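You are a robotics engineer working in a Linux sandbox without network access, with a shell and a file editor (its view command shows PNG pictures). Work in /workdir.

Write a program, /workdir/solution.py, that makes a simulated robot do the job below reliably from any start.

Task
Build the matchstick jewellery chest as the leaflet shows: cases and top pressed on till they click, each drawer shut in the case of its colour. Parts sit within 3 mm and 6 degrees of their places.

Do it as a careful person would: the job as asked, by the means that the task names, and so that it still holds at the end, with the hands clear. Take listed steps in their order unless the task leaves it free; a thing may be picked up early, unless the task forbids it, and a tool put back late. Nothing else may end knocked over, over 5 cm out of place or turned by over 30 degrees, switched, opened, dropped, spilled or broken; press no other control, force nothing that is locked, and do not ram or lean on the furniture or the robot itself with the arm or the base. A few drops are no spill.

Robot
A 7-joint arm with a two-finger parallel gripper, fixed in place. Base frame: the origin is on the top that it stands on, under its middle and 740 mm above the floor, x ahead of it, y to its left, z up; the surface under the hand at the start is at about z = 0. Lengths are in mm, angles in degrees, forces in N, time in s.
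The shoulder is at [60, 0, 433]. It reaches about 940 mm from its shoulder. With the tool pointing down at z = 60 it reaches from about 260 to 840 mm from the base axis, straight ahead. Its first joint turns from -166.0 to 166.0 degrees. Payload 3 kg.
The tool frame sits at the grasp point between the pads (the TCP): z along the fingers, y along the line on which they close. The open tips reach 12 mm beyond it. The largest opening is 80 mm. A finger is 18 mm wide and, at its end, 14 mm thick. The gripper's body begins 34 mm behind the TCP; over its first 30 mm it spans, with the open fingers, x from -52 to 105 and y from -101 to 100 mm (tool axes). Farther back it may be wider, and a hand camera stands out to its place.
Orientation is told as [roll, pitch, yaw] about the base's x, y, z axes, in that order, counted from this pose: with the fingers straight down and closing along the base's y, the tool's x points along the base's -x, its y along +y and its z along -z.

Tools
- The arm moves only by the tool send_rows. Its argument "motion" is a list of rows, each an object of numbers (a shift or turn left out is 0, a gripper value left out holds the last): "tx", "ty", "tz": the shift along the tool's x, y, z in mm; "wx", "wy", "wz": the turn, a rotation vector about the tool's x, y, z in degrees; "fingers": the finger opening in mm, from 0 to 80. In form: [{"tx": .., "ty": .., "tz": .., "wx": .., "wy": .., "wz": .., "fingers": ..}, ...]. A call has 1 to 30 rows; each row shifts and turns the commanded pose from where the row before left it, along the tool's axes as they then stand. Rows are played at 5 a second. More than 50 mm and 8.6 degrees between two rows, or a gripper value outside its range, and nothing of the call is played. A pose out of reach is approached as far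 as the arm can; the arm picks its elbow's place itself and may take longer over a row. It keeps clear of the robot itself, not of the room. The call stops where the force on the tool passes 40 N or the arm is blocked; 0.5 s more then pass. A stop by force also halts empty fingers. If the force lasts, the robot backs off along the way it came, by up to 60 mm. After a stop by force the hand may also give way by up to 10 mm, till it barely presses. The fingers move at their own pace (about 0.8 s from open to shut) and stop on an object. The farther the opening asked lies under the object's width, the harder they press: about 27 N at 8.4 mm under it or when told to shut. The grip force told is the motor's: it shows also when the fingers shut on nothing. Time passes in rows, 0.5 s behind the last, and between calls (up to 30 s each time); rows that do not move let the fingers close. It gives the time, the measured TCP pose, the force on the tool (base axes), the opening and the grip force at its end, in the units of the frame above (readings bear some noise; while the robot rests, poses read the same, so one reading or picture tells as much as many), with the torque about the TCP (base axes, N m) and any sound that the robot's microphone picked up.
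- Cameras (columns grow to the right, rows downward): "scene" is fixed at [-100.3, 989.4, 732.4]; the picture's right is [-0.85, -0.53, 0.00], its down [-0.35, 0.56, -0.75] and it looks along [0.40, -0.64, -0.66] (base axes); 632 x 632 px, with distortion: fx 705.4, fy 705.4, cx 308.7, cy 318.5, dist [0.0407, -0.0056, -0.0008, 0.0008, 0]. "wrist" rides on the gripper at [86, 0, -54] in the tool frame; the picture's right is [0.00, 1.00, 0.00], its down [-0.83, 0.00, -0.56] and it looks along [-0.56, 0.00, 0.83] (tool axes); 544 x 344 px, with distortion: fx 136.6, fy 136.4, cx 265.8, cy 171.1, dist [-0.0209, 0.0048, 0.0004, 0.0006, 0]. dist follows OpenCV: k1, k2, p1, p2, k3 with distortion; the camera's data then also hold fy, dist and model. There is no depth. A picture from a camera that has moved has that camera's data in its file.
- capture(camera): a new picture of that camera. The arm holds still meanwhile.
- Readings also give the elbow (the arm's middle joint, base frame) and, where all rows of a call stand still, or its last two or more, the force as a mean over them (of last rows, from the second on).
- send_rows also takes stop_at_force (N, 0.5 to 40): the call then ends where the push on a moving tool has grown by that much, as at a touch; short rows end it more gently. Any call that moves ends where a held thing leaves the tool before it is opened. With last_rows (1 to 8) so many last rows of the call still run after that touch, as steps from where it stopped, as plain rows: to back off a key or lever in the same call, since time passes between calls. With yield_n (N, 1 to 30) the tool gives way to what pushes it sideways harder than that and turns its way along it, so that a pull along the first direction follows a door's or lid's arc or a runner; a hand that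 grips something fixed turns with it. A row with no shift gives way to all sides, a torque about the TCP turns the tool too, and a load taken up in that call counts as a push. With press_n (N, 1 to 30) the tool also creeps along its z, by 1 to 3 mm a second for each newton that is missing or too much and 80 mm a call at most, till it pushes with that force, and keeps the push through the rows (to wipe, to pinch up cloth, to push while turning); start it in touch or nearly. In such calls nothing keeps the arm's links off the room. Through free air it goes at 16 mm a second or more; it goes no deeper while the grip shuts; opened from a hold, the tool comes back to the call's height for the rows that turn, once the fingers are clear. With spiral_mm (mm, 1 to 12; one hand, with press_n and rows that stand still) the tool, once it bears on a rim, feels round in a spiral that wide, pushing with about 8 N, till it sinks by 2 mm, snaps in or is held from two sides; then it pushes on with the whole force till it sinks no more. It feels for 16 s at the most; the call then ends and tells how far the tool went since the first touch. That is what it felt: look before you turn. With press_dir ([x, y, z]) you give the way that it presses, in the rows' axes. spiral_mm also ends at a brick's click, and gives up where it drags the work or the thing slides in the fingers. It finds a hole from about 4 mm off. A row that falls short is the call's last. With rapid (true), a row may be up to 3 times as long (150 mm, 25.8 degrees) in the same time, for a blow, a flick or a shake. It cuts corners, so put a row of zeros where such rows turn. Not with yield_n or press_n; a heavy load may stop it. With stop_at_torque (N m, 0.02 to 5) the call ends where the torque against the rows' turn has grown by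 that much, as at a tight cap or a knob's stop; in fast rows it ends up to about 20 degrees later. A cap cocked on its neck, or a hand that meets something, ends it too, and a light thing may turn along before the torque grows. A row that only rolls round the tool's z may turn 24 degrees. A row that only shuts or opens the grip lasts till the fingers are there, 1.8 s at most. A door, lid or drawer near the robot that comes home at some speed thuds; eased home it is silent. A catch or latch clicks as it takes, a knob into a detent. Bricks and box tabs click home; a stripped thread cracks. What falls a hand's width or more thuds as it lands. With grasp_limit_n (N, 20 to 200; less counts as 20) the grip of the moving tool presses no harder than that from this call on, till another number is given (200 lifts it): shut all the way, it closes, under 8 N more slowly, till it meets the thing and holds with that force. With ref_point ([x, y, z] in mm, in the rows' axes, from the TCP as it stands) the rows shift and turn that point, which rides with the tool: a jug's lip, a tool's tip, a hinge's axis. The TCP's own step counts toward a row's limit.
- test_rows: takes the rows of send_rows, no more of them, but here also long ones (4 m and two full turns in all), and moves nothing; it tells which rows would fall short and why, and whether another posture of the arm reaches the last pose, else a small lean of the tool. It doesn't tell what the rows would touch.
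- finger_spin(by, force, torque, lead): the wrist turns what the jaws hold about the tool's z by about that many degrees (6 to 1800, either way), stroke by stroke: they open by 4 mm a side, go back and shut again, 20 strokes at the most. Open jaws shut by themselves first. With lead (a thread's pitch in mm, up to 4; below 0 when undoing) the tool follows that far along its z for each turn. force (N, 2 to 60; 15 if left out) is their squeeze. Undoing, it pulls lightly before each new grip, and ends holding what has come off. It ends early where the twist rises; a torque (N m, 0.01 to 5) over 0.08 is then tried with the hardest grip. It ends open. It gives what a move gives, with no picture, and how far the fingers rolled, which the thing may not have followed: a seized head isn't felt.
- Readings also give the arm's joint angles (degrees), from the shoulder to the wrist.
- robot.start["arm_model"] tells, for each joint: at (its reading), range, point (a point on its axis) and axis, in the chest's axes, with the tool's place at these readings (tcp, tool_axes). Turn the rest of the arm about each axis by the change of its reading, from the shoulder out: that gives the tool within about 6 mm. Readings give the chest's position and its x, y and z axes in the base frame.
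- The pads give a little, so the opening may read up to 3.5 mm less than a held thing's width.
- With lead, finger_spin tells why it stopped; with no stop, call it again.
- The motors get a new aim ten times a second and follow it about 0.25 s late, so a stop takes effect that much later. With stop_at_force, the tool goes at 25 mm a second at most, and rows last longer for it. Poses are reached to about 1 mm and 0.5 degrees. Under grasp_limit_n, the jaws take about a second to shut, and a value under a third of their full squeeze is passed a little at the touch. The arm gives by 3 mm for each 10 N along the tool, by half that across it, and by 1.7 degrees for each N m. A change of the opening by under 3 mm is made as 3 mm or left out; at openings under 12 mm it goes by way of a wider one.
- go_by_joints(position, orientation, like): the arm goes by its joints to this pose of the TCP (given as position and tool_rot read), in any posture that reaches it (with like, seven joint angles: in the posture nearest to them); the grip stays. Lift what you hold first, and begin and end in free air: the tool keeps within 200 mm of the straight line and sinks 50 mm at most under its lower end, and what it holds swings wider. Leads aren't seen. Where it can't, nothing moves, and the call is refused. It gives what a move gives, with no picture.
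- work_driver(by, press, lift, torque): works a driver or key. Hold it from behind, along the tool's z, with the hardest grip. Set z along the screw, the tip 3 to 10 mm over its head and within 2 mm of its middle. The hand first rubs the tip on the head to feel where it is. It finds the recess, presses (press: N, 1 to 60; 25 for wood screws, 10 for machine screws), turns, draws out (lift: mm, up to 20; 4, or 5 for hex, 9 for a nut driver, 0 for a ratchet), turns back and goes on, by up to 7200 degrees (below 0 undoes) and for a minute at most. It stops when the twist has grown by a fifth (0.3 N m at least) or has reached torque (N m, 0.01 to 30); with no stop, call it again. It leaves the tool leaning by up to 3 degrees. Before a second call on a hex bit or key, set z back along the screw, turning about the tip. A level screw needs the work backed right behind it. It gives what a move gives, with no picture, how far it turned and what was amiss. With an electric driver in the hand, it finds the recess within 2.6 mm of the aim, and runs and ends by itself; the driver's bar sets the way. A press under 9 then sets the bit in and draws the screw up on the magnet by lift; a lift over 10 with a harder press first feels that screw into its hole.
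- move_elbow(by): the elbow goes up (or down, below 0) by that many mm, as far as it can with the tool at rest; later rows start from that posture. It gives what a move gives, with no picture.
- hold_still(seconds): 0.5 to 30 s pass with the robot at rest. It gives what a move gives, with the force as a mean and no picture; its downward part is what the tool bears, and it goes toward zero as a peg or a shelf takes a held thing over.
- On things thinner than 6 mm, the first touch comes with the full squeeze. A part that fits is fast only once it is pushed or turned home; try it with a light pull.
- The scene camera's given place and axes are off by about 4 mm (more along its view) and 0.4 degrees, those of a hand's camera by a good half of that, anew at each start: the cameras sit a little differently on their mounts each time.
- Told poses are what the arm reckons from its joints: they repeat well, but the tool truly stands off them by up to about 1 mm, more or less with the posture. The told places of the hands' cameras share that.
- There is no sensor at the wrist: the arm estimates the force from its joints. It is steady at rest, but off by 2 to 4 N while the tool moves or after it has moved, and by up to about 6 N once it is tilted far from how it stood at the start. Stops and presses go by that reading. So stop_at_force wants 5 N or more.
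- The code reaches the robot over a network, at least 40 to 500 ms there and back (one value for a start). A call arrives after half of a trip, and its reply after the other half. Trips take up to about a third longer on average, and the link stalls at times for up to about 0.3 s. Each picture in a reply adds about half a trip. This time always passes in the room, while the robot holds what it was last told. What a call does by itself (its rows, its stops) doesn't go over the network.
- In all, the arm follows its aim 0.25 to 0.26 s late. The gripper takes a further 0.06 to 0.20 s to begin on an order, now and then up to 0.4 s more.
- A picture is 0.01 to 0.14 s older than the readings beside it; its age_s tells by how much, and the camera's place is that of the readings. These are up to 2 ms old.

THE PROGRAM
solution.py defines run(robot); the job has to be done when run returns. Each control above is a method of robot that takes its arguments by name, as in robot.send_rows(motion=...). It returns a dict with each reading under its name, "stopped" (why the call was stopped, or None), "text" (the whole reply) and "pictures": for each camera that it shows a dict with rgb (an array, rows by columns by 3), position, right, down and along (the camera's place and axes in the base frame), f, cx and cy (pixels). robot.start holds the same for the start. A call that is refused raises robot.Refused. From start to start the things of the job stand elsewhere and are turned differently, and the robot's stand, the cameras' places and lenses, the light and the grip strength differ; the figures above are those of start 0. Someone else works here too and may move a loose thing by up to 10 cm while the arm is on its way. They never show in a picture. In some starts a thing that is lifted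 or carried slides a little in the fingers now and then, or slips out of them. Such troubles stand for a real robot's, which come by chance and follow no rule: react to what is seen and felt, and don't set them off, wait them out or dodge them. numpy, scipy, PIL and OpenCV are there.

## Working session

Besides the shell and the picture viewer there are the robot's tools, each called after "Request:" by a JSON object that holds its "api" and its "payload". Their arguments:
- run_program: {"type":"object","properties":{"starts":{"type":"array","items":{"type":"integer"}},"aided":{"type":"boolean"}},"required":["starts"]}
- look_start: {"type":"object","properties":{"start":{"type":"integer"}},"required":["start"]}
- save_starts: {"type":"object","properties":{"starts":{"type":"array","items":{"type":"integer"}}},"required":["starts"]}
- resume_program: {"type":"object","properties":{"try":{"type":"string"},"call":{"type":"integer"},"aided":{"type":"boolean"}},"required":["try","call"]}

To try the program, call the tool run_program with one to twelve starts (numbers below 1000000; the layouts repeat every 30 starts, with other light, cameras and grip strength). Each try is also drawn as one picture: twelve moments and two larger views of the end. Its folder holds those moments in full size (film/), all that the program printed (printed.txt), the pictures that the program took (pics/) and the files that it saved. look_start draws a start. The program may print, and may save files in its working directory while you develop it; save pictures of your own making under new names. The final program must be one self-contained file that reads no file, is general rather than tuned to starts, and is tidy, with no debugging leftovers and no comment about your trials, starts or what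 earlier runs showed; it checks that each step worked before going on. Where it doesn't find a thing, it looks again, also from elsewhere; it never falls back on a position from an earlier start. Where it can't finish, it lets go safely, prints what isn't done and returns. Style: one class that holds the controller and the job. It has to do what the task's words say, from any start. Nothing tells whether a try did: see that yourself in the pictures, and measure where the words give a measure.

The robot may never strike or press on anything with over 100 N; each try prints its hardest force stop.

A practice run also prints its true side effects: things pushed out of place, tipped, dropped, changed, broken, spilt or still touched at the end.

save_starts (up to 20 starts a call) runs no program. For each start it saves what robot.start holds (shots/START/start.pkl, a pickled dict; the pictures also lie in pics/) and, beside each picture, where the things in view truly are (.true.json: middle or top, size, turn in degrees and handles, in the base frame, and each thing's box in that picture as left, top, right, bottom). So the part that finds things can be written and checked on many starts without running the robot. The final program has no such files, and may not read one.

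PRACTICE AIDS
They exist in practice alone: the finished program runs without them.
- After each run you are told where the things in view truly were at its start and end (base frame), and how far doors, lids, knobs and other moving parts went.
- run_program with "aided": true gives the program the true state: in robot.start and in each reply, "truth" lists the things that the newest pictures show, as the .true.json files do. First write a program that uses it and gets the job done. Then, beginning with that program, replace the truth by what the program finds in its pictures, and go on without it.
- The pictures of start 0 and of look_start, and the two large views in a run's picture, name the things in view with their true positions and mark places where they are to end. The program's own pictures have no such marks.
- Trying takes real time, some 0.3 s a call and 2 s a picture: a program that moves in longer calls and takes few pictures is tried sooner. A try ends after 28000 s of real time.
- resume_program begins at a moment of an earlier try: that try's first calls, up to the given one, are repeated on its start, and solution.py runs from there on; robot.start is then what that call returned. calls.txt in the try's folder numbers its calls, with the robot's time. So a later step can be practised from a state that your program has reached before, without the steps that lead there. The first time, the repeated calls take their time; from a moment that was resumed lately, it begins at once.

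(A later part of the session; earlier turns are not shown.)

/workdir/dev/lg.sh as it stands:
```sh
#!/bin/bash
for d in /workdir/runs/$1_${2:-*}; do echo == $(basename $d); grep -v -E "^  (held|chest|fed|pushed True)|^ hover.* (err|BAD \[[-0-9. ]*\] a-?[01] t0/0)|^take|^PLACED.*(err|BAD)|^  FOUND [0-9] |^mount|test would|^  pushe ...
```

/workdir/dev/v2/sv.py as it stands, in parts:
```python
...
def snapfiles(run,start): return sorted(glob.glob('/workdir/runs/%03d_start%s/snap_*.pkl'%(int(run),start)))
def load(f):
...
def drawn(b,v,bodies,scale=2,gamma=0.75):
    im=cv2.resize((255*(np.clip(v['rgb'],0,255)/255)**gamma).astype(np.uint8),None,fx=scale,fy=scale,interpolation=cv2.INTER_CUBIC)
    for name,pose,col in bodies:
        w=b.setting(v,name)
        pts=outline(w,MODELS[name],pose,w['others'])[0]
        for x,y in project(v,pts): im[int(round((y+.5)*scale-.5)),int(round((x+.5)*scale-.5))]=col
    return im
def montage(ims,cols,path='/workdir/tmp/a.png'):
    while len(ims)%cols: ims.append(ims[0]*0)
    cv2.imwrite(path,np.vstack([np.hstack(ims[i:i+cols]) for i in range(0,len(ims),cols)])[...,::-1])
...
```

Request:
{"api": "run_program", "payload": {"starts": [200,201,202,203,204,205,206,207,208,209,210,211], "aided": true}}

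```text
start 200: the program ran to its end; ended at 810 s after 542 calls; force stops 0; side effects: none; picture: runs/034_start200/film.png
truly, at the start (base frame, mm): red little drawer middle [328.0, 180.0, 36.0], turned -90.0 degrees; green little drawer middle [228.0, 280.0, 36.0], turned -90.0 degrees; blue little drawer middle [228.0, 180.0, 36.0], turned -90.0 degrees; yellow little drawer middle [328.0, 280.0, 36.0], turned -90.0 degrees; little mirror middle [429.0, 425.0, 60.0], turned -90.0 degrees; ring cone middle [425.0, 175.0, 45.0], turned -90.0 degrees; ring cone middle [425.0, 120.0, 45.0], turned -90.0 degrees; red drawer case middle [237.0, 705.0, 44.0], turned -90.0 degrees; green drawer case middle [367.0, 585.0, 44.0], turned -90.0 degrees; blue drawer case middle [237.0, 585.0, 44.0], turned -90.0 degrees; yellow drawer case middle [367.0, 705.0, 44.0], turned -90.0 degrees; chest top middle [425.0, 265.0, 40.0], turned -90.0 degrees; chest foot middle [287.0, 425.0, 36.0], turned -90.0 degrees; drawer work board middle [317.0, 425.0, 19.0], turned -90.0 degrees
truly, at the end (base frame, mm): red little drawer middle [279.0, 426.0, 58.0], turned -90.0 degrees; green little drawer middle [279.0, 425.0, 88.0], turned -90.0 degrees; blue little drawer middle [279.0, 425.0, 118.0], turned -90.0 degrees; yellow little drawer middle [279.0, 425.0, 148.0], turned -90.0 degrees; little mirror middle [307.0, 425.0, 202.0], turned -90.0 degrees; ring cone middle [277.0, 398.0, 194.0], turned -30.0 degrees; ring cone middle [277.0, 452.0, 194.0], turned 131.0 degrees; red drawer case middle [287.0, 425.0, 58.0], turned -90.0 degrees; green drawer case middle [287.0, 425.0, 88.0], turned -90.0 degrees; blue drawer case middle [287.0, 425.0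, 118.0], turned -90.0 degrees; yellow drawer case middle [287.0, 425.0, 148.0], turned -90.0 degrees; chest top middle [287.0, 425.0, 174.0], turned -90.0 degrees; chest foot middle [287.0, 425.0, 36.0], turned -90.0 degrees; drawer work board middle [317.0, 425.0, 19.0], turned -90.0 degrees; jewellery chest leaflet middle [598.0, 425.0, 133.0], turned -90.0 degrees

start 201: the program ran to its end; ended at 848 s after 539 calls; force stops 0; side effects: none; picture: runs/034_start201/film.png
truly, at the start (base frame, mm): red little drawer middle [278.0, 180.0, 36.0], turned -90.0 degrees; green little drawer middle [178.0, 280.0, 36.0], turned -90.0 degrees; blue little drawer middle [178.0, 180.0, 36.0], turned -90.0 degrees; yellow little drawer middle [278.0, 280.0, 36.0], turned -90.0 degrees; little mirror middle [379.0, 425.0, 60.0], turned -90.0 degrees; ring cone middle [375.0, 175.0, 45.0], turned -90.0 degrees; ring cone middle [375.0, 120.0, 45.0], turned -90.0 degrees; red drawer case middle [187.0, 705.0, 44.0], turned -90.0 degrees; green drawer case middle [317.0, 585.0, 44.0], turned -90.0 degrees; blue drawer case middle [187.0, 585.0, 44.0], turned -90.0 degrees; yellow drawer case middle [317.0, 705.0, 44.0], turned -90.0 degrees; chest top middle [375.0, 265.0, 40.0], turned -90.0 degrees; jewellery chest leaflet middle [542.0, 401.0, 133.0], turned -89.0 degrees
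truly, at the end (base frame, mm): red little drawer middle [228.0, 425.0, 58.0], turned -90.0 degrees; green little drawer middle [229.0, 425.0, 88.0], turned -90.0 degrees; blue little drawer middle [229.0, 425.0, 118.0], turned -90.0 degrees; yellow little drawer middle [228.0, 425.0, 148.0], turned -91.0 degrees; little mirror middle [256.0, 425.0, 202.0], turned -90.0 degrees; ring cone middle [226.0, 398.0, 194.0], turned -18.0 degrees; ring cone middle [227.0, 452.0, 194.0], turned 88.0 degrees; red drawer case middle [237.0, 425.0, 58.0], turned -90.0 degrees; green drawer case middle [237.0, 425.0, 88.0], turned -90.0 degrees; blue drawer case middle [237.0, 425.0, 118.0], turned -90.0 degrees; yellow drawer case middle [237.0, 425.0, 148.0], turned -91.0 degrees; chest top middle [237.0, 425.0, 174.0], turned -90.0 degrees; chest foot middle [237.0, 425.0, 36.0], turned -90.0 degrees; drawer work board middle [267.0, 425.0, 19.0], turned -90.0 degrees; jewellery chest leaflet middle [542.0, 401.0, 133.0], turned -89.0 degrees

start 202: the program ran to its end; ended at 934 s after 539 calls; force stops 0; side effects: none; picture: runs/034_start202/film.png
truly, at the start (base frame, mm): red little drawer middle [278.0, 180.0, 36.0], turned -90.0 degrees; green little drawer middle [178.0, 280.0, 36.0], turned -90.0 degrees; blue little drawer middle [178.0, 180.0, 36.0], turned -90.0 degrees; yellow little drawer middle [278.0, 280.0, 36.0], turned -90.0 degrees; little mirror middle [379.0, 425.0, 60.0], turned -90.0 degrees; ring cone middle [375.0, 175.0, 45.0], turned -90.0 degrees; ring cone middle [375.0, 120.0, 45.0], turned -90.0 degrees; red drawer case middle [187.0, 705.0, 44.0], turned -90.0 degrees; green drawer case middle [317.0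, 585.0, 44.0], turned -90.0 degrees; blue drawer case middle [187.0, 585.0, 44.0], turned -90.0 degrees; yellow drawer case middle [317.0, 705.0, 44.0], turned -90.0 degrees; chest top middle [375.0, 265.0, 40.0], turned -90.0 degrees; chest foot middle [237.0, 425.0, 36.0], turned -90.0 degrees; drawer work board middle [267.0, 425.0, 19.0], turned -90.0 degrees
truly, at the end (base frame, mm): red little drawer middle [228.0, 425.0, 58.0], turned -90.0 degrees; green little drawer middle [229.0, 425.0, 88.0], turned -90.0 degrees; blue little drawer middle [228.0, 425.0, 118.0], turned -90.0 degrees; yellow little drawer middle [228.0, 425.0, 148.0], turned -90.0 degrees; little mirror middle [256.0, 425.0, 202.0], turned -89.0 degrees; ring cone middle [226.0, 399.0, 194.0], turned -28.0 degrees; ring cone middle [226.0, 452.0, 194.0], turned 101.0 degrees; red drawer case middle [237.0, 425.0, 58.0], turned -90.0 degrees; green drawer case middle [237.0, 425.0, 88.0], turned -90.0 degrees; blue drawer case middle [237.0, 425.0, 118.0], turned -90.0 degrees; yellow drawer case middle [237.0, 425.0, 148.0], turned -90.0 degrees; chest top middle [237.0, 425.0, 174.0], turned -90.0 degrees; chest foot middle [237.0, 425.0, 36.0], turned -90.0 degrees; drawer work board middle [267.0, 425.0, 19.0], turned -90.0 degrees; jewellery chest leaflet middle [549.0, 364.0, 133.0], turned -91.0 degrees

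start 203: the program ran to its end; ended at 681 s after 447 calls; force stops 0; side effects: none; picture: runs/034_start203/film.png
truly, at the start (base frame, mm): red little drawer middle [278.0, 180.0, 36.0], turned -90.0 degrees; green little drawer middle [178.0, 280.0, 36.0], turned -90.0 degrees; blue little drawer middle [178.0, 180.0, 36.0], turned -90.0 degrees; yellow little drawer middle [278.0, 280.0, 36.0], turned -90.0 degrees; little mirror middle [379.0, 425.0, 60.0], turned -90.0 degrees; ring cone middle [375.0, 175.0, 45.0], turned -90.0 degrees; ring cone middle [375.0, 120.0, 45.0], turned -90.0 degrees; red drawer case middle [187.0, 705.0, 44.0], turned -90.0 degrees; green drawer case middle [317.0, 585.0, 44.0], turned -90.0 degrees; blue drawer case middle [187.0, 585.0, 44.0], turned -90.0 degrees; yellow drawer case middle [317.0, 705.0, 44.0], turned -90.0 degrees; chest top middle [375.0, 265.0, 40.0], turned -90.0 degrees; chest foot middle [237.0, 425.0, 36.0], turned -90.0 degrees; drawer work board middle [267.0, 425.0, 19.0], turned -90.0 degrees
truly, at the end (base frame, mm): red little drawer middle [229.0, 425.0, 58.0], turned -90.0 degrees; green little drawer middle [229.0, 425.0, 88.0], turned -90.0 degrees; blue little drawer middle [229.0, 426.0, 118.0], turned -90.0 degrees; yellow little drawer middle [229.0, 425.0, 148.0], turned -90.0 degrees; little mirror middle [379.0, 425.0, 60.0], turned -90.0 degrees; ring cone middle [375.0, 175.0, 45.0], turned -90.0 degrees; ring cone middle [375.0, 120.0, 45.0], turned -90.0 degrees; red drawer case middle [237.0, 425.0, 58.0], turned -90.0 degrees; green drawer case middle [237.0, 425.0, 88.0], turned -90.0 degrees; blue drawer case middle [237.0, 425.0, 118.0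], turned -90.0 degrees; yellow drawer case middle [237.0, 425.0, 148.0], turned -90.0 degrees; chest top middle [237.0, 425.0, 174.0], turned -90.0 degrees; jewellery chest leaflet middle [540.0, 458.0, 133.0], turned -87.0 degrees; chest foot middle [237.0, 425.0, 36.0], turned -90.0 degrees; drawer work board middle [267.0, 425.0, 19.0], turned -90.0 degrees

start 204: the program ran to its end; ended at 928 s after 540 calls; force stops 0; side effects: none; picture: runs/034_start204/film.png
truly, at the start (base frame, mm): red little drawer middle [328.0, 180.0, 36.0], turned -90.0 degrees; green little drawer middle [228.0, 280.0, 36.0], turned -90.0 degrees; blue little drawer middle [228.0, 180.0, 36.0], turned -90.0 degrees; yellow little drawer middle [328.0, 280.0, 36.0], turned -90.0 degrees; little mirror middle [429.0, 425.0, 60.0], turned -90.0 degrees; ring cone middle [425.0, 175.0, 45.0], turned -90.0 degrees; ring cone middle [425.0, 120.0, 45.0], turned -90.0 degrees; red drawer case middle [237.0, 705.0, 44.0], turned -90.0 degrees; green drawer case middle [367.0, 585.0, 44.0], turned -90.0 degrees; blue drawer case middle [237.0, 585.0, 44.0], turned -90.0 degrees; yellow drawer case middle [367.0, 705.0, 44.0], turned -90.0 degrees; chest top middle [425.0, 265.0, 40.0], turned -90.0 degrees; jewellery chest leaflet middle [591.0, 437.0, 133.0], turned -91.0 degrees; chest foot middle [287.0, 425.0, 36.0], turned -90.0 degrees; drawer work board middle [317.0, 425.0, 19.0], turned -90.0 degrees
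truly, at the end (base frame, mm): red little drawer middle [279.0, 426.0, 58.0], turned -90.0 degrees; green little drawer middle [279.0, 425.0, 88.0], turned -90.0 degrees; blue little drawer middle [279.0, 425.0, 118.0], turned -90.0 degrees; yellow little drawer middle [279.0, 425.0, 148.0], turned -90.0 degrees; little mirror middle [306.0, 425.0, 202.0], turned -90.0 degrees; ring cone middle [276.0, 398.0, 194.0], turned -21.0 degrees; ring cone middle [277.0, 452.0, 194.0], turned 74.0 degrees; red drawer case middle [287.0, 425.0, 58.0], turned -90.0 degrees; green drawer case middle [287.0, 425.0, 88.0], turned -90.0 degrees; blue drawer case middle [287.0, 425.0, 118.0], turned -90.0 degrees; yellow drawer case middle [287.0, 425.0, 148.0], turned -90.0 degrees; chest top middle [287.0, 425.0, 174.0], turned -90.0 degrees; chest foot middle [287.0, 425.0, 36.0], turned -90.0 degrees; drawer work board middle [317.0, 425.0, 19.0], turned -90.0 degrees; jewellery chest leaflet middle [591.0, 437.0, 133.0], turned -91.0 degrees

start 205: the program ran to its end; ended at 882 s after 553 calls; force stops 0; side effects: none; picture: runs/034_start205/film.png
truly, at the start (base frame, mm): red little drawer middle [328.0, 180.0, 36.0], turned -90.0 degrees; green little drawer middle [228.0, 280.0, 36.0], turned -90.0 degrees; blue little drawer middle [228.0, 180.0, 36.0], turned -90.0 degrees; yellow little drawer middle [328.0, 280.0, 36.0], turned -90.0 degrees; little mirror middle [429.0, 425.0, 60.0], turned -90.0 degrees; ring cone middle [425.0, 175.0, 45.0], turned -90.0 degrees; ring cone middle [425.0, 120.0, 45.0], turned -90.0 degrees; red drawer case middle [237.0, 705.0, 44.0], turned -90.0 degrees; green drawer case middle [367.0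, 585.0, 44.0], turned -90.0 degrees; blue drawer case middle [237.0, 585.0, 44.0], turned -90.0 degrees; yellow drawer case middle [367.0, 705.0, 44.0], turned -90.0 degrees; chest top middle [425.0, 265.0, 40.0], turned -90.0 degrees; chest foot middle [287.0, 425.0, 36.0], turned -90.0 degrees; drawer work board middle [317.0, 425.0, 19.0], turned -90.0 degrees
truly, at the end (base frame, mm): red little drawer middle [279.0, 425.0, 58.0], turned -90.0 degrees; green little drawer middle [279.0, 426.0, 88.0], turned -90.0 degrees; blue little drawer middle [279.0, 425.0, 118.0], turned -90.0 degrees; yellow little drawer middle [279.0, 425.0, 148.0], turned -90.0 degrees; little mirror middle [306.0, 425.0, 202.0], turned -89.0 degrees; ring cone middle [276.0, 398.0, 194.0], turned -12.0 degrees; ring cone middle [276.0, 452.0, 194.0], turned 94.0 degrees; red drawer case middle [287.0, 425.0, 58.0], turned -90.0 degrees; green drawer case middle [287.0, 425.0, 88.0], turned -90.0 degrees; blue drawer case middle [287.0, 425.0, 118.0], turned -90.0 degrees; yellow drawer case middle [287.0, 425.0, 148.0], turned -90.0 degrees; chest top middle [287.0, 425.0, 174.0], turned -90.0 degrees; chest foot middle [287.0, 425.0, 36.0], turned -90.0 degrees; drawer work board middle [317.0, 425.0, 19.0], turned -90.0 degrees; jewellery chest leaflet middle [590.0, 395.0, 133.0], turned -90.0 degrees

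start 206: the program ran to its end; ended at 944 s after 545 calls; force stops 0; side effects: none; picture: runs/034_start206/film.png
truly, at the start (base frame, mm): red little drawer middle [230.0, -228.0, 36.0], turned 180.0 degrees; green little drawer middle [330.0, -128.0, 36.0], turned 180.0 degrees; blue little drawer middle [230.0, -128.0, 36.0], turned 180.0 degrees; yellow little drawer middle [330.0, -228.0, 36.0], turned 180.0 degrees; little mirror middle [475.0, -329.0, 60.0], turned 180.0 degrees; ring cone middle [225.0, -325.0, 45.0], turned 180.0 degrees; ring cone middle [170.0, -325.0, 45.0], turned 180.0 degrees; red drawer case middle [755.0, -137.0, 44.0], turned 180.0 degrees; green drawer case middle [635.0, -267.0, 44.0], turned 180.0 degrees; blue drawer case middle [635.0, -137.0, 44.0], turned 180.0 degrees; yellow drawer case middle [755.0, -267.0, 44.0], turned 180.0 degrees; chest top middle [315.0, -325.0, 40.0], turned 180.0 degrees; chest foot middle [475.0, -187.0, 36.0], turned 180.0 degrees; drawer work board middle [475.0, -217.0, 19.0], turned 180.0 degrees; jewellery chest leaflet middle [477.0, -491.0, 133.0], turned 179.0 degrees
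truly, at the end (base frame, mm): red little drawer middle [476.0, -179.0, 58.0], turned -180.0 degrees; green little drawer middle [476.0, -179.0, 88.0], turned 180.0 degrees; blue little drawer middle [476.0, -179.0, 118.0], turned 180.0 degrees; yellow little drawer middle [476.0, -179.0, 148.0], turned 180.0 degrees; little mirror middle [475.0, -206.0, 202.0], turned 180.0 degrees; ring cone middle [502.0, -176.0, 194.0], turned -115.0 degrees; ring cone middle [448.0, -176.0, 194.0], turned -106.0 degrees; red drawer case middle [475.0, -187.0, 58.0], turned -180.0 degrees; green drawer case middle [475.0, -187.0, 88.0], turned 180.0 degrees; blue drawer case middle [475.0, -187.0, 118.0], turned 180.0 degrees; yellow drawer case middle [475.0, -187.0, 148.0], turned 180.0 degrees; chest top middle [475.0, -187.0, 174.0], turned 180.0 degrees; chest foot middle [475.0, -187.0, 36.0], turned 180.0 degrees; drawer work board middle [475.0, -217.0, 19.0], turned 180.0 degrees; jewellery chest leaflet middle [477.0, -491.0, 133.0], turned 179.0 degrees

start 207: the program ran to its end; ended at 892 s after 554 calls; force stops 0; side effects: none; picture: runs/034_start207/film.png
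truly, at the start (base frame, mm): red little drawer middle [278.0, 180.0, 36.0], turned -90.0 degrees; green little drawer middle [178.0, 280.0, 36.0], turned -90.0 degrees; blue little drawer middle [178.0, 180.0, 36.0], turned -90.0 degrees; yellow little drawer middle [278.0, 280.0, 36.0], turned -90.0 degrees; little mirror middle [379.0, 425.0, 60.0], turned -90.0 degrees; ring cone middle [375.0, 175.0, 45.0], turned -90.0 degrees; ring cone middle [375.0, 120.0, 45.0], turned -90.0 degrees; red drawer case middle [187.0, 705.0, 44.0], turned -90.0 degrees; green drawer case middle [317.0, 585.0, 44.0], turned -90.0 degrees; blue drawer case middle [187.0, 585.0, 44.0], turned -90.0 degrees; yellow drawer case middle [317.0, 705.0, 44.0], turned -90.0 degrees; chest top middle [375.0, 265.0, 40.0], turned -90.0 degrees; jewellery chest leaflet middle [545.0, 409.0, 133.0], turned -91.0 degrees
truly, at the end (base frame, mm): red little drawer middle [229.0, 425.0, 58.0], turned -91.0 degrees; green little drawer middle [229.0, 425.0, 88.0], turned -90.0 degrees; blue little drawer middle [229.0, 425.0, 118.0], turned -90.0 degrees; yellow little drawer middle [229.0, 425.0, 148.0], turned -90.0 degrees; little mirror middle [256.0, 425.0, 202.0], turned -90.0 degrees; ring cone middle [226.0, 398.0, 194.0], turned -29.0 degrees; ring cone middle [226.0, 452.0, 194.0], turned 96.0 degrees; red drawer case middle [237.0, 425.0, 58.0], turned -90.0 degrees; green drawer case middle [237.0, 425.0, 88.0], turned -90.0 degrees; blue drawer case middle [237.0, 425.0, 118.0], turned -90.0 degrees; yellow drawer case middle [237.0, 425.0, 148.0], turned -90.0 degrees; chest top middle [237.0, 425.0, 174.0], turned -90.0 degrees; chest foot middle [237.0, 425.0, 36.0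], turned -90.0 degrees; drawer work board middle [267.0, 425.0, 19.0], turned -90.0 degrees; jewellery chest leaflet middle [545.0, 409.0, 133.0], turned -91.0 degrees

start 208: the program ran to its end; ended at 492 s after 313 calls; force stops 0; side effects: none; picture: runs/034_start208/film.png
truly, at the start (base frame, mm): red little drawer middle [328.0, 230.0, 36.0], turned -90.0 degrees; green little drawer middle [228.0, 330.0, 36.0], turned -90.0 degrees; blue little drawer middle [228.0, 230.0, 36.0], turned -90.0 degrees; yellow little drawer middle [328.0, 330.0, 36.0], turned -90.0 degrees; little mirror middle [429.0, 475.0, 60.0], turned -90.0 degrees; ring cone middle [425.0, 225.0, 45.0], turned -90.0 degrees; ring cone middle [425.0, 170.0, 45.0], turned -90.0 degrees; red drawer case middle [237.0, 755.0, 44.0], turned -90.0 degrees; green drawer case middle [367.0, 635.0, 44.0], turned -90.0 degrees; blue drawer case middle [237.0, 635.0, 44.0], turned -90.0 degrees; yellow drawer case middle [367.0, 755.0, 44.0], turned -90.0 degrees; chest top middle [425.0, 315.0, 40.0], turned -90.0 degrees; chest foot middle [287.0, 475.0, 36.0], turned -90.0 degrees; drawer work board middle [317.0, 475.0, 19.0], turned -90.0 degrees; jewellery chest leaflet middle [594.0, 427.0, 133.0], turned -89.0 degrees
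truly, at the end (base frame, mm): red little drawer middle [328.0, 230.0, 36.0], turned -90.0 degrees; green little drawer middle [228.0, 330.0, 36.0], turned -90.0 degrees; blue little drawer middle [228.0, 230.0, 36.0], turned -90.0 degrees; yellow little drawer middle [328.0, 330.0, 36.0], turned -90.0 degrees; little mirror middle [429.0, 475.0, 60.0], turned -90.0 degrees; ring cone middle [425.0, 225.0, 45.0], turned -90.0 degrees; ring cone middle [425.0, 170.0, 45.0], turned -90.0 degrees; red drawer case middle [286.0, 543.0, 53.0], turned -92.0 degrees; green drawer case middle [367.0, 635.0, 44.0], turned -90.0 degrees; blue drawer case middle [237.0, 635.0, 44.0], turned -90.0 degrees; yellow drawer case middle [367.0, 755.0, 44.0], turned -90.0 degrees; chest top middle [425.0, 315.0, 40.0], turned -90.0 degrees

start 209: the program ran to its end; ended at 843 s after 539 calls; force stops 0; side effects: none; picture: runs/034_start209/film.png
truly, at the start (base frame, mm): red little drawer middle [278.0, 180.0, 36.0], turned -90.0 degrees; green little drawer middle [178.0, 280.0, 36.0], turned -90.0 degrees; blue little drawer middle [178.0, 180.0, 36.0], turned -90.0 degrees; yellow little drawer middle [278.0, 280.0, 36.0], turned -90.0 degrees; little mirror middle [379.0, 425.0, 60.0], turned -90.0 degrees; ring cone middle [375.0, 175.0, 45.0], turned -90.0 degrees; ring cone middle [375.0, 120.0, 45.0], turned -90.0 degrees; red drawer case middle [187.0, 705.0, 44.0], turned -90.0 degrees; green drawer case middle [317.0, 585.0, 44.0], turned -90.0 degrees; blue drawer case middle [187.0, 585.0, 44.0], turned -90.0 degrees; yellow drawer case middle [317.0, 705.0, 44.0], turned -90.0 degrees; chest top middle [375.0, 265.0, 40.0],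 turned -90.0 degrees; chest foot middle [237.0, 425.0, 36.0], turned -90.0 degrees; drawer work board middle [267.0, 425.0, 19.0], turned -90.0 degrees
truly, at the end (base frame, mm): red little drawer middle [229.0, 426.0, 58.0], turned -90.0 degrees; green little drawer middle [229.0, 425.0, 88.0], turned -90.0 degrees; blue little drawer middle [229.0, 425.0, 118.0], turned -90.0 degrees; yellow little drawer middle [229.0, 426.0, 148.0], turned -91.0 degrees; little mirror middle [256.0, 425.0, 202.0], turned -91.0 degrees; ring cone middle [226.0, 399.0, 194.0], turned -29.0 degrees; ring cone middle [226.0, 452.0, 194.0], turned 71.0 degrees; red drawer case middle [237.0, 426.0, 58.0], turned -90.0 degrees; green drawer case middle [237.0, 426.0, 88.0], turned -90.0 degrees; blue drawer case middle [237.0, 426.0, 118.0], turned -90.0 degrees; yellow drawer case middle [237.0, 426.0, 148.0], turned -91.0 degrees; chest top middle [237.0, 426.0, 174.0], turned -90.0 degrees; chest foot middle [237.0, 426.0, 36.0], turned -90.0 degrees; drawer work board middle [267.0, 425.0, 19.0], turned -90.0 degrees; jewellery chest leaflet middle [530.0, 429.0, 133.0], turned -90.0 degrees

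start 210: the program ran to its end; ended at 118 s after 48 calls; force stops 0; side effects: none; picture: runs/034_start210/film.png
truly, at the start (base frame, mm): red little drawer middle [328.0, 180.0, 36.0], turned -90.0 degrees; green little drawer middle [228.0, 280.0, 36.0], turned -90.0 degrees; blue little drawer middle [228.0, 180.0, 36.0], turned -90.0 degrees; yellow little drawer middle [328.0, 280.0, 36.0], turned -90.0 degrees; little mirror middle [429.0, 425.0, 60.0], turned -90.0 degrees; ring cone middle [425.0, 175.0, 45.0], turned -90.0 degrees; ring cone middle [425.0, 120.0, 45.0], turned -90.0 degrees; red drawer case middle [237.0, 705.0, 44.0], turned -90.0 degrees; green drawer case middle [367.0, 585.0, 44.0], turned -90.0 degrees; blue drawer case middle [237.0, 585.0, 44.0], turned -90.0 degrees; yellow drawer case middle [367.0, 705.0, 44.0], turned -90.0 degrees; chest top middle [425.0, 265.0, 40.0], turned -90.0 degrees; chest foot middle [287.0, 425.0, 36.0], turned -90.0 degrees; drawer work board middle [317.0, 425.0, 19.0], turned -90.0 degrees
truly, at the end (base frame, mm): red little drawer middle [328.0, 180.0, 36.0], turned -90.0 degrees; green little drawer middle [228.0, 280.0, 36.0], turned -90.0 degrees; blue little drawer middle [228.0, 180.0, 36.0], turned -90.0 degrees; yellow little drawer middle [328.0, 280.0, 36.0], turned -90.0 degrees; little mirror middle [429.0, 425.0, 60.0], turned -90.0 degrees; ring cone middle [425.0, 175.0, 45.0], turned -90.0 degrees; ring cone middle [425.0, 120.0, 45.0], turned -90.0 degrees; red drawer case middle [237.0, 705.0, 44.0], turned -90.0 degrees; green drawer case middle [367.0, 585.0, 44.0], turned -90.0 degrees; blue drawer case middle [237.0, 585.0, 44.0], turned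 -90.0 degrees; yellow drawer case middle [367.0, 705.0, 44.0], turned -90.0 degrees; chest top middle [425.0, 265.0, 40.0], turned -90.0 degrees

start 211: the program ran to its end; ended at 876 s after 543 calls; force stops 0; side effects: none; picture: runs/034_start211/film.png
truly, at the start (base frame, mm): red little drawer middle [359.0, -34.0, 36.0], turned -135.0 degrees; green little drawer middle [360.0, 107.0, 36.0], turned -135.0 degrees; blue little drawer middle [289.0, 36.0, 36.0], turned -135.0 degrees; yellow little drawer middle [430.0, 36.0, 36.0], turned -135.0 degrees; little mirror middle [604.0, 68.0, 60.0], turned -135.0 degrees; ring cone middle [424.0, -106.0, 45.0], turned -135.0 degrees; ring cone middle [385.0, -145.0, 45.0], turned -135.0 degrees; red drawer case middle [666.0, 401.0, 44.0], turned -135.0 degrees; green drawer case middle [673.0, 225.0, 44.0], turned -135.0 degrees; blue drawer case middle [581.0, 317.0, 44.0], turned -135.0 degrees; yellow drawer case middle [758.0, 310.0, 44.0], turned -135.0 degrees; chest top middle [488.0, -43.0, 40.0], turned -135.0 degrees; chest foot middle [503.0, 168.0, 36.0], turned -135.0 degrees; drawer work board middle [525.0, 147.0, 19.0], turned -135.0 degrees
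truly, at the end (base frame, mm): red little drawer middle [498.0, 173.0, 58.0], turned -135.0 degrees; green little drawer middle [498.0, 174.0, 88.0], turned -135.0 degrees; blue little drawer middle [498.0, 174.0, 118.0], turned -135.0 degrees; yellow little drawer middle [498.0, 173.0, 148.0], turned -135.0 degrees; little mirror middle [517.0, 154.0, 202.0], turned -135.0 degrees; ring cone middle [515.0, 195.0, 194.0], turned -63.0 degrees; ring cone middle [477.0, 157.0, 194.0], turned -47.0 degrees; red drawer case middle [504.0, 168.0, 58.0], turned -135.0 degrees; green drawer case middle [504.0, 168.0, 88.0], turned -135.0 degrees; blue drawer case middle [504.0, 168.0, 118.0], turned -135.0 degrees; yellow drawer case middle [504.0, 168.0, 148.0], turned -135.0 degrees; chest top middle [504.0, 168.0, 174.0], turned -135.0 degrees; chest foot middle [504.0, 168.0, 36.0], turned -135.0 degrees; drawer work board middle [525.0, 147.0, 19.0], turned -135.0 degrees; jewellery chest leaflet middle [747.0, -15.0, 133.0], turned -137.0 degrees
```

```bash
cd /workdir; ls runs | tail -1; dev/lg.sh 034 "" 14
```

```text
034_start211
== 034_start200
PRINT The chest is built.
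END cpu 118 drift 0.10 1.12
== 034_start201
 hover 13 green case 0.00/0.17 False
  FOUND 13 green case [ 18.1 109.9  -0.2   0.    0.    5.8] err [-0.6  0.3  1.1] a-0 t0/0 0s
PRINT The chest is built.
END cpu 112 drift 0.10 0.91
== 034_start202
  LEANS 1.5 56 [-3.2  2.  -0.1  0.1] 32.1/0.40 40.3/0.46 BAD [-3.5  0.6  0.9] a-0 t1/0
  pushed False [-0.4  0.2  8.7] 7N
PRINT The chest is built.
END cpu 116 drift 0.10 0.55
== 034_start203
 hover 61 mirror 0.00/0.38 False
  FOUND 61 mirror [184.  -38.7   0.    0.    0.   77.6] BAD [ 42.  -38.9  -0.5] a78 t0/0 0s
PRINT Trying again, as no way to take the mirror.
PRINT Trying again, as no way to take the mirror.
PRINT Trying again, as no way to take the mirror.
PRINT Trying again, as no way to take the mirror.
PRINT Trying again, as no way to take the mirror.
PRINT Stopped, as the mirror could not be fitted. Not done: mirror, left cone, right cone.
END cpu 101 drift 0.10 0.28
== 034_start204
  LEANS 0.8 64 [-1.  -0.2  0.2 -0.6] 18.8/0.34 25.9/0.35 err [-0.8 -0.6 -0.7] a-1 t1/0
PRINT The chest is built.
END cpu 122 drift 0.10 0.45
== 034_start205
  travel True 4.9s [ -54.7 -144.8   40. ] [ 64.  31. -14. 157. -43. -10. -86.]
 hover 61 mirror 0.00/0.45 False
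  missing 61 ['mirror'] 0s
  missing 62 ['mirror'] 1s
  missing 63 ['mirror'] 0s
  FOUND 64 mirror [142.   -0.1  -0.    0.    0.   -0.8] err [ 0.1  0.2 -0.2] a-1 t0/0 0s
PRINT The chest is built.
END cpu 121 drift 0.10 0.50
== 034_start206
  LEANS 0.9 35 [-0.3  0.2  0.8 -0.1] 74.9/0.45 88.9/0.51 err [ 0.6  0.9 -1.7] a0 t1/1
 hover 59 mirror 0.00/0.42 False
  missing 59 ['mirror'] 0s
  missing 60 ['mirror'] 1s
  FOUND 61 mirror [142.1  -0.9   0.    0.    0.   -0. ] err [ 1.   0.3 -1.5] a0 t0/0 0s
  LEANS 0.3 69 [ 0.4 -0.   1.2  0. ] 5.7/0.29 11.1/0.42 err [ 1.3  0.7 -0.4] a0 t0/0
PRINT The chest is built.
END cpu 114 drift 0.05 0.60
== 034_start207
  LEANS 0.8 42 [-0.8 -0.1  0.4 -0.2] 66.4/0.36 83.2/0.42 err [-0.8 -0.6  0.9] a-0 t1/0
 hover 61 mirror 0.00/0.41 False
  missing 61 ['mirror'] 0s
  missing 62 ['mirror'] 1s
  FOUND 63 mirror [141.8   0.3   0.    0.    0.   -0.2] err [-0.3 -0.4  0.6] a-0 t0/0 0s
PRINT The chest is built.
END cpu 118 drift 0.10 0.22
== 034_start208
  FOUND 10 left cone [ 137.9 -305.1    0.    -0.    -0.  -129.6] err [ 0.5  0.  -0.4] a0 t0/0 0s
  FOUND 12 right cone [ 137.7 -250.3    0.    -0.    -0.  -151.8] err [ 0.3 -0.2 -0.4] a0 t0/0 0s
  #68 116s send_rows [292.7, 496.9, 92.4] [-1.8, 0.9, 0.0] 22.5 ['stopped in row 15: the held thing left the tool; the commanded pose is now the measu
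PRINT Trying again, as the red case slipped out of the fingers.
PRINT Trying again, as the red case is not in sight.
PRINT Trying again, as the red case is not in sight.
PRINT Trying again, as the red case is not in sight.
PRINT Trying again, as the red case is not in sight.
PRINT Stopped, as the red case could not be fitted. Not done: red case, green case, blue case, yellow case, top, red drawer, green drawer, blue drawer
END cpu 56 drift 0.10 0.52
== 034_start209
  SLID 14 [-2.2  0.  -0.4  0.1] 33.5/0.49 37.0/0.53 err [ 0.7  0.3 -0.8] a-0 t0/1
  LEANS 0.2 66 [-0.1  0.6 -1.  -0.1] 4.5/0.23 15.4/0.35 err [-0.2  0.8 -1.8] a-0 t0/0
  LEANS 0.3 68 [ 0.6  0.  -1.  -0.4] 5.1/0.25 12.1/0.33 err [ 0.5  0.3 -1.8] a-0 t0/0
PRINT The chest is built.
END cpu 120 drift 0.10 0.24
== 034_start210
PRINT Trying again, as no way to take the red case.
PRINT Trying again, as no way to take the red case.
PRINT Trying again, as no way to take the red case.
PRINT Trying again, as no way to take the red case.
PRINT Trying again, as no way to take the red case.
PRINT Stopped, as the red case could not be fitted. Not done: red case, green case, blue case, yellow case, top, red drawer, green drawer, blue drawer
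END cpu 43 drift 0.14 0.44
== 034_start211
 hover 17 blue case 0.00/0.04 False
  missing 17 ['blue case'] 0s
  FOUND 18 blue case [ 13.5 144.7   0.2   0.    0.   -3.7] err [ 0.1  0.6 -0.8] a0 t0/0 1s
 hover 61 mirror 0.00/0.37 False
  missing 61 ['mirror'] 0s
  missing 62 ['mirror'] 1s
  missing 63 ['mirror'] 0s
  missing 64 ['mirror'] 0s
  FOUND 65 mirror [141.6  -0.   -0.    0.    0.   -0.1] err [-0.5  0.1 -0.9] a-0 t0/0 0s
PRINT The chest is built.
END cpu 120 drift 0.10 0.17
```

```bash
cd /workdir/dev/v2; export OMP_NUM_THREADS=1; head -20 /workdir/runs/034_start210/log.txt | cut -c1-170; ls /workdir/runs/034_start210 | head -20; sed -n 20,40p sv.py; grep -h "hover.*\(mirror\|top\)" /workdir/runs/03[14]_*/log.txt | cut -c1-40 | sort -k3,3 -k4,4 | awk '{printf "%s %s; ", $3,$4}'
```

```text
mount [81.72, -0.16, -49.26] board [285.4 425.8  26.3] 0.13 err [-1.6  0.8 -0.7] a0 t0/0
  FOUND 6 red case [-50.3 279.8  -0.1   0.    0.   -0.1] BAD [-2.5  0.5 -0.8] a0 t0/0 6s
  FOUND 6 mirror [-35.7 245.   -0.   -0.   -0.  -90.8] BAD [-179.3  246.1   -0.7] a-91 t0/0 6s
  FOUND 6 right cone [ 138.  -305.3    0.    -0.    -0.  -165.5] err [-0.8  0.8 -1.2] a0 t0/0 1s
  FOUND 6 left cone [140.6  24.8   0.    0.    0.  -29.3] BAD [  1.7 275.9  -1.2] a0 t0/0 0s
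PRINT Trying again, as no way to take the red case.
PRINT Trying again, as no way to take the red case.
PRINT Trying again, as no way to take the red case.
PRINT Trying again, as no way to take the red case.
PRINT Trying again, as no way to take the red case.
PRINT Stopped, as the red case could not be fitted. Not done: red case, green case, blue case, yellow case, top, red drawer, green drawer, blue drawer, yellow drawer, mir
END cpu 43 drift 0.14 0.44
calls.txt
film
film.png
log.txt
pics
printed.txt
snap_000_wrist_calibrate.pkl
snap_001_wrist_calibrate.pkl
snap_002_wrist_calibrate.pkl
snap_003_wrist_calibrate.pkl
snap_004_wrist_calibrate.pkl
snap_005_wrist_look_down_on.pkl
snap_006_wrist_look_down_on.pkl
solution.py
        for x,y in project(v,pts): im[int(round((y+.5)*scale-.5)),int(round((x+.5)*scale-.5))]=col
    return im
def montage(ims,cols,path='/workdir/tmp/a.png'):
    while len(ims)%cols: ims.append(ims[0]*0)
    cv2.imwrite(path,np.vstack([np.hstack(ims[i:i+cols]) for i in range(0,len(ims),cols)])[...,::-1])
if __name__=='__main__':
    fs=snapfiles(*sys.argv[1:3]); a=sys.argv+[None]*5; ims=[]; sc=float(a[5] or 1)
    for k in eval(sys.argv[3]):
        b,v,s=load(fs[k]); bodies=[]
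        if a[6]=='1':
            bodies=[(n,p,(0,255,255)) for n,p in b.places().items()]+([(b.held,b.pose@b.in_hand,(255,0,255))] if b.held else [])
        im=drawn(b,v,bodies,sc)
        if a[7]: x0,y0,x1,y1=(int(t*sc) for t in eval(a[7])); im=im[y0:y1,x0:x1].copy()
        cv2.putText(im,'%d %s'%(k,s['tag']),(4,14),0,.5,(255,255,0),1); ims.append(im)
    montage(ims,int(a[4] or 2))
mirror 0.00/0.31; mirror 0.00/0.32; mirror 0.00/0.35; mirror 0.00/0.37; mirror 0.00/0.38; mirror 0.00/0.41; mirror 0.00/0.42; mirror 0.00/0.44; mirror 0.00/0.45; mirror 0.98/0.43; mirror 0.99/0.44; mirror 1.02/0.42; mirror 1.02/0.46; mirror 1.02/0.46; mirror 1.03/0.47; mirror 1.04/0.48; mirror 1.09/0.50; mirror 1.11/0.53; mirror 1.12/0.54; top 0.00/0.16; top 0.00/0.18; top 0.00/0.22; top 0.00/0.22; top 1.16/0.35; top 1.16/0.40; top 1.17/0.38; top 1.20/0.41; top 1.21/0.46; top 1.23/0.42; top 1.24/0.46; top 1.25/0.45; top 1.28/0.45; top 1.29/0.44; top 1.29/0.46; top 1.30/0.50; top 1.36/0.54; top 1.36/0.59; 
```

```bash
cd /workdir/dev/v2; export OMP_NUM_THREADS=1; python - <<'E'
from sv import *
ims=[]
for run,st,k in [(34,210,0),(34,210,6),(34,203,61),(34,205,61),(34,208,-1),(34,208,15)]:
    b,v,s=load(snapfiles(run,st)[k]); im=drawn(b,v,[],1.3); cv2.putText(im,'%d %d'%(st,k),(4,14),0,.5,(255,255,0),1); ims.append(im)
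montage(ims,2)
E
```

```text
(no output)
```

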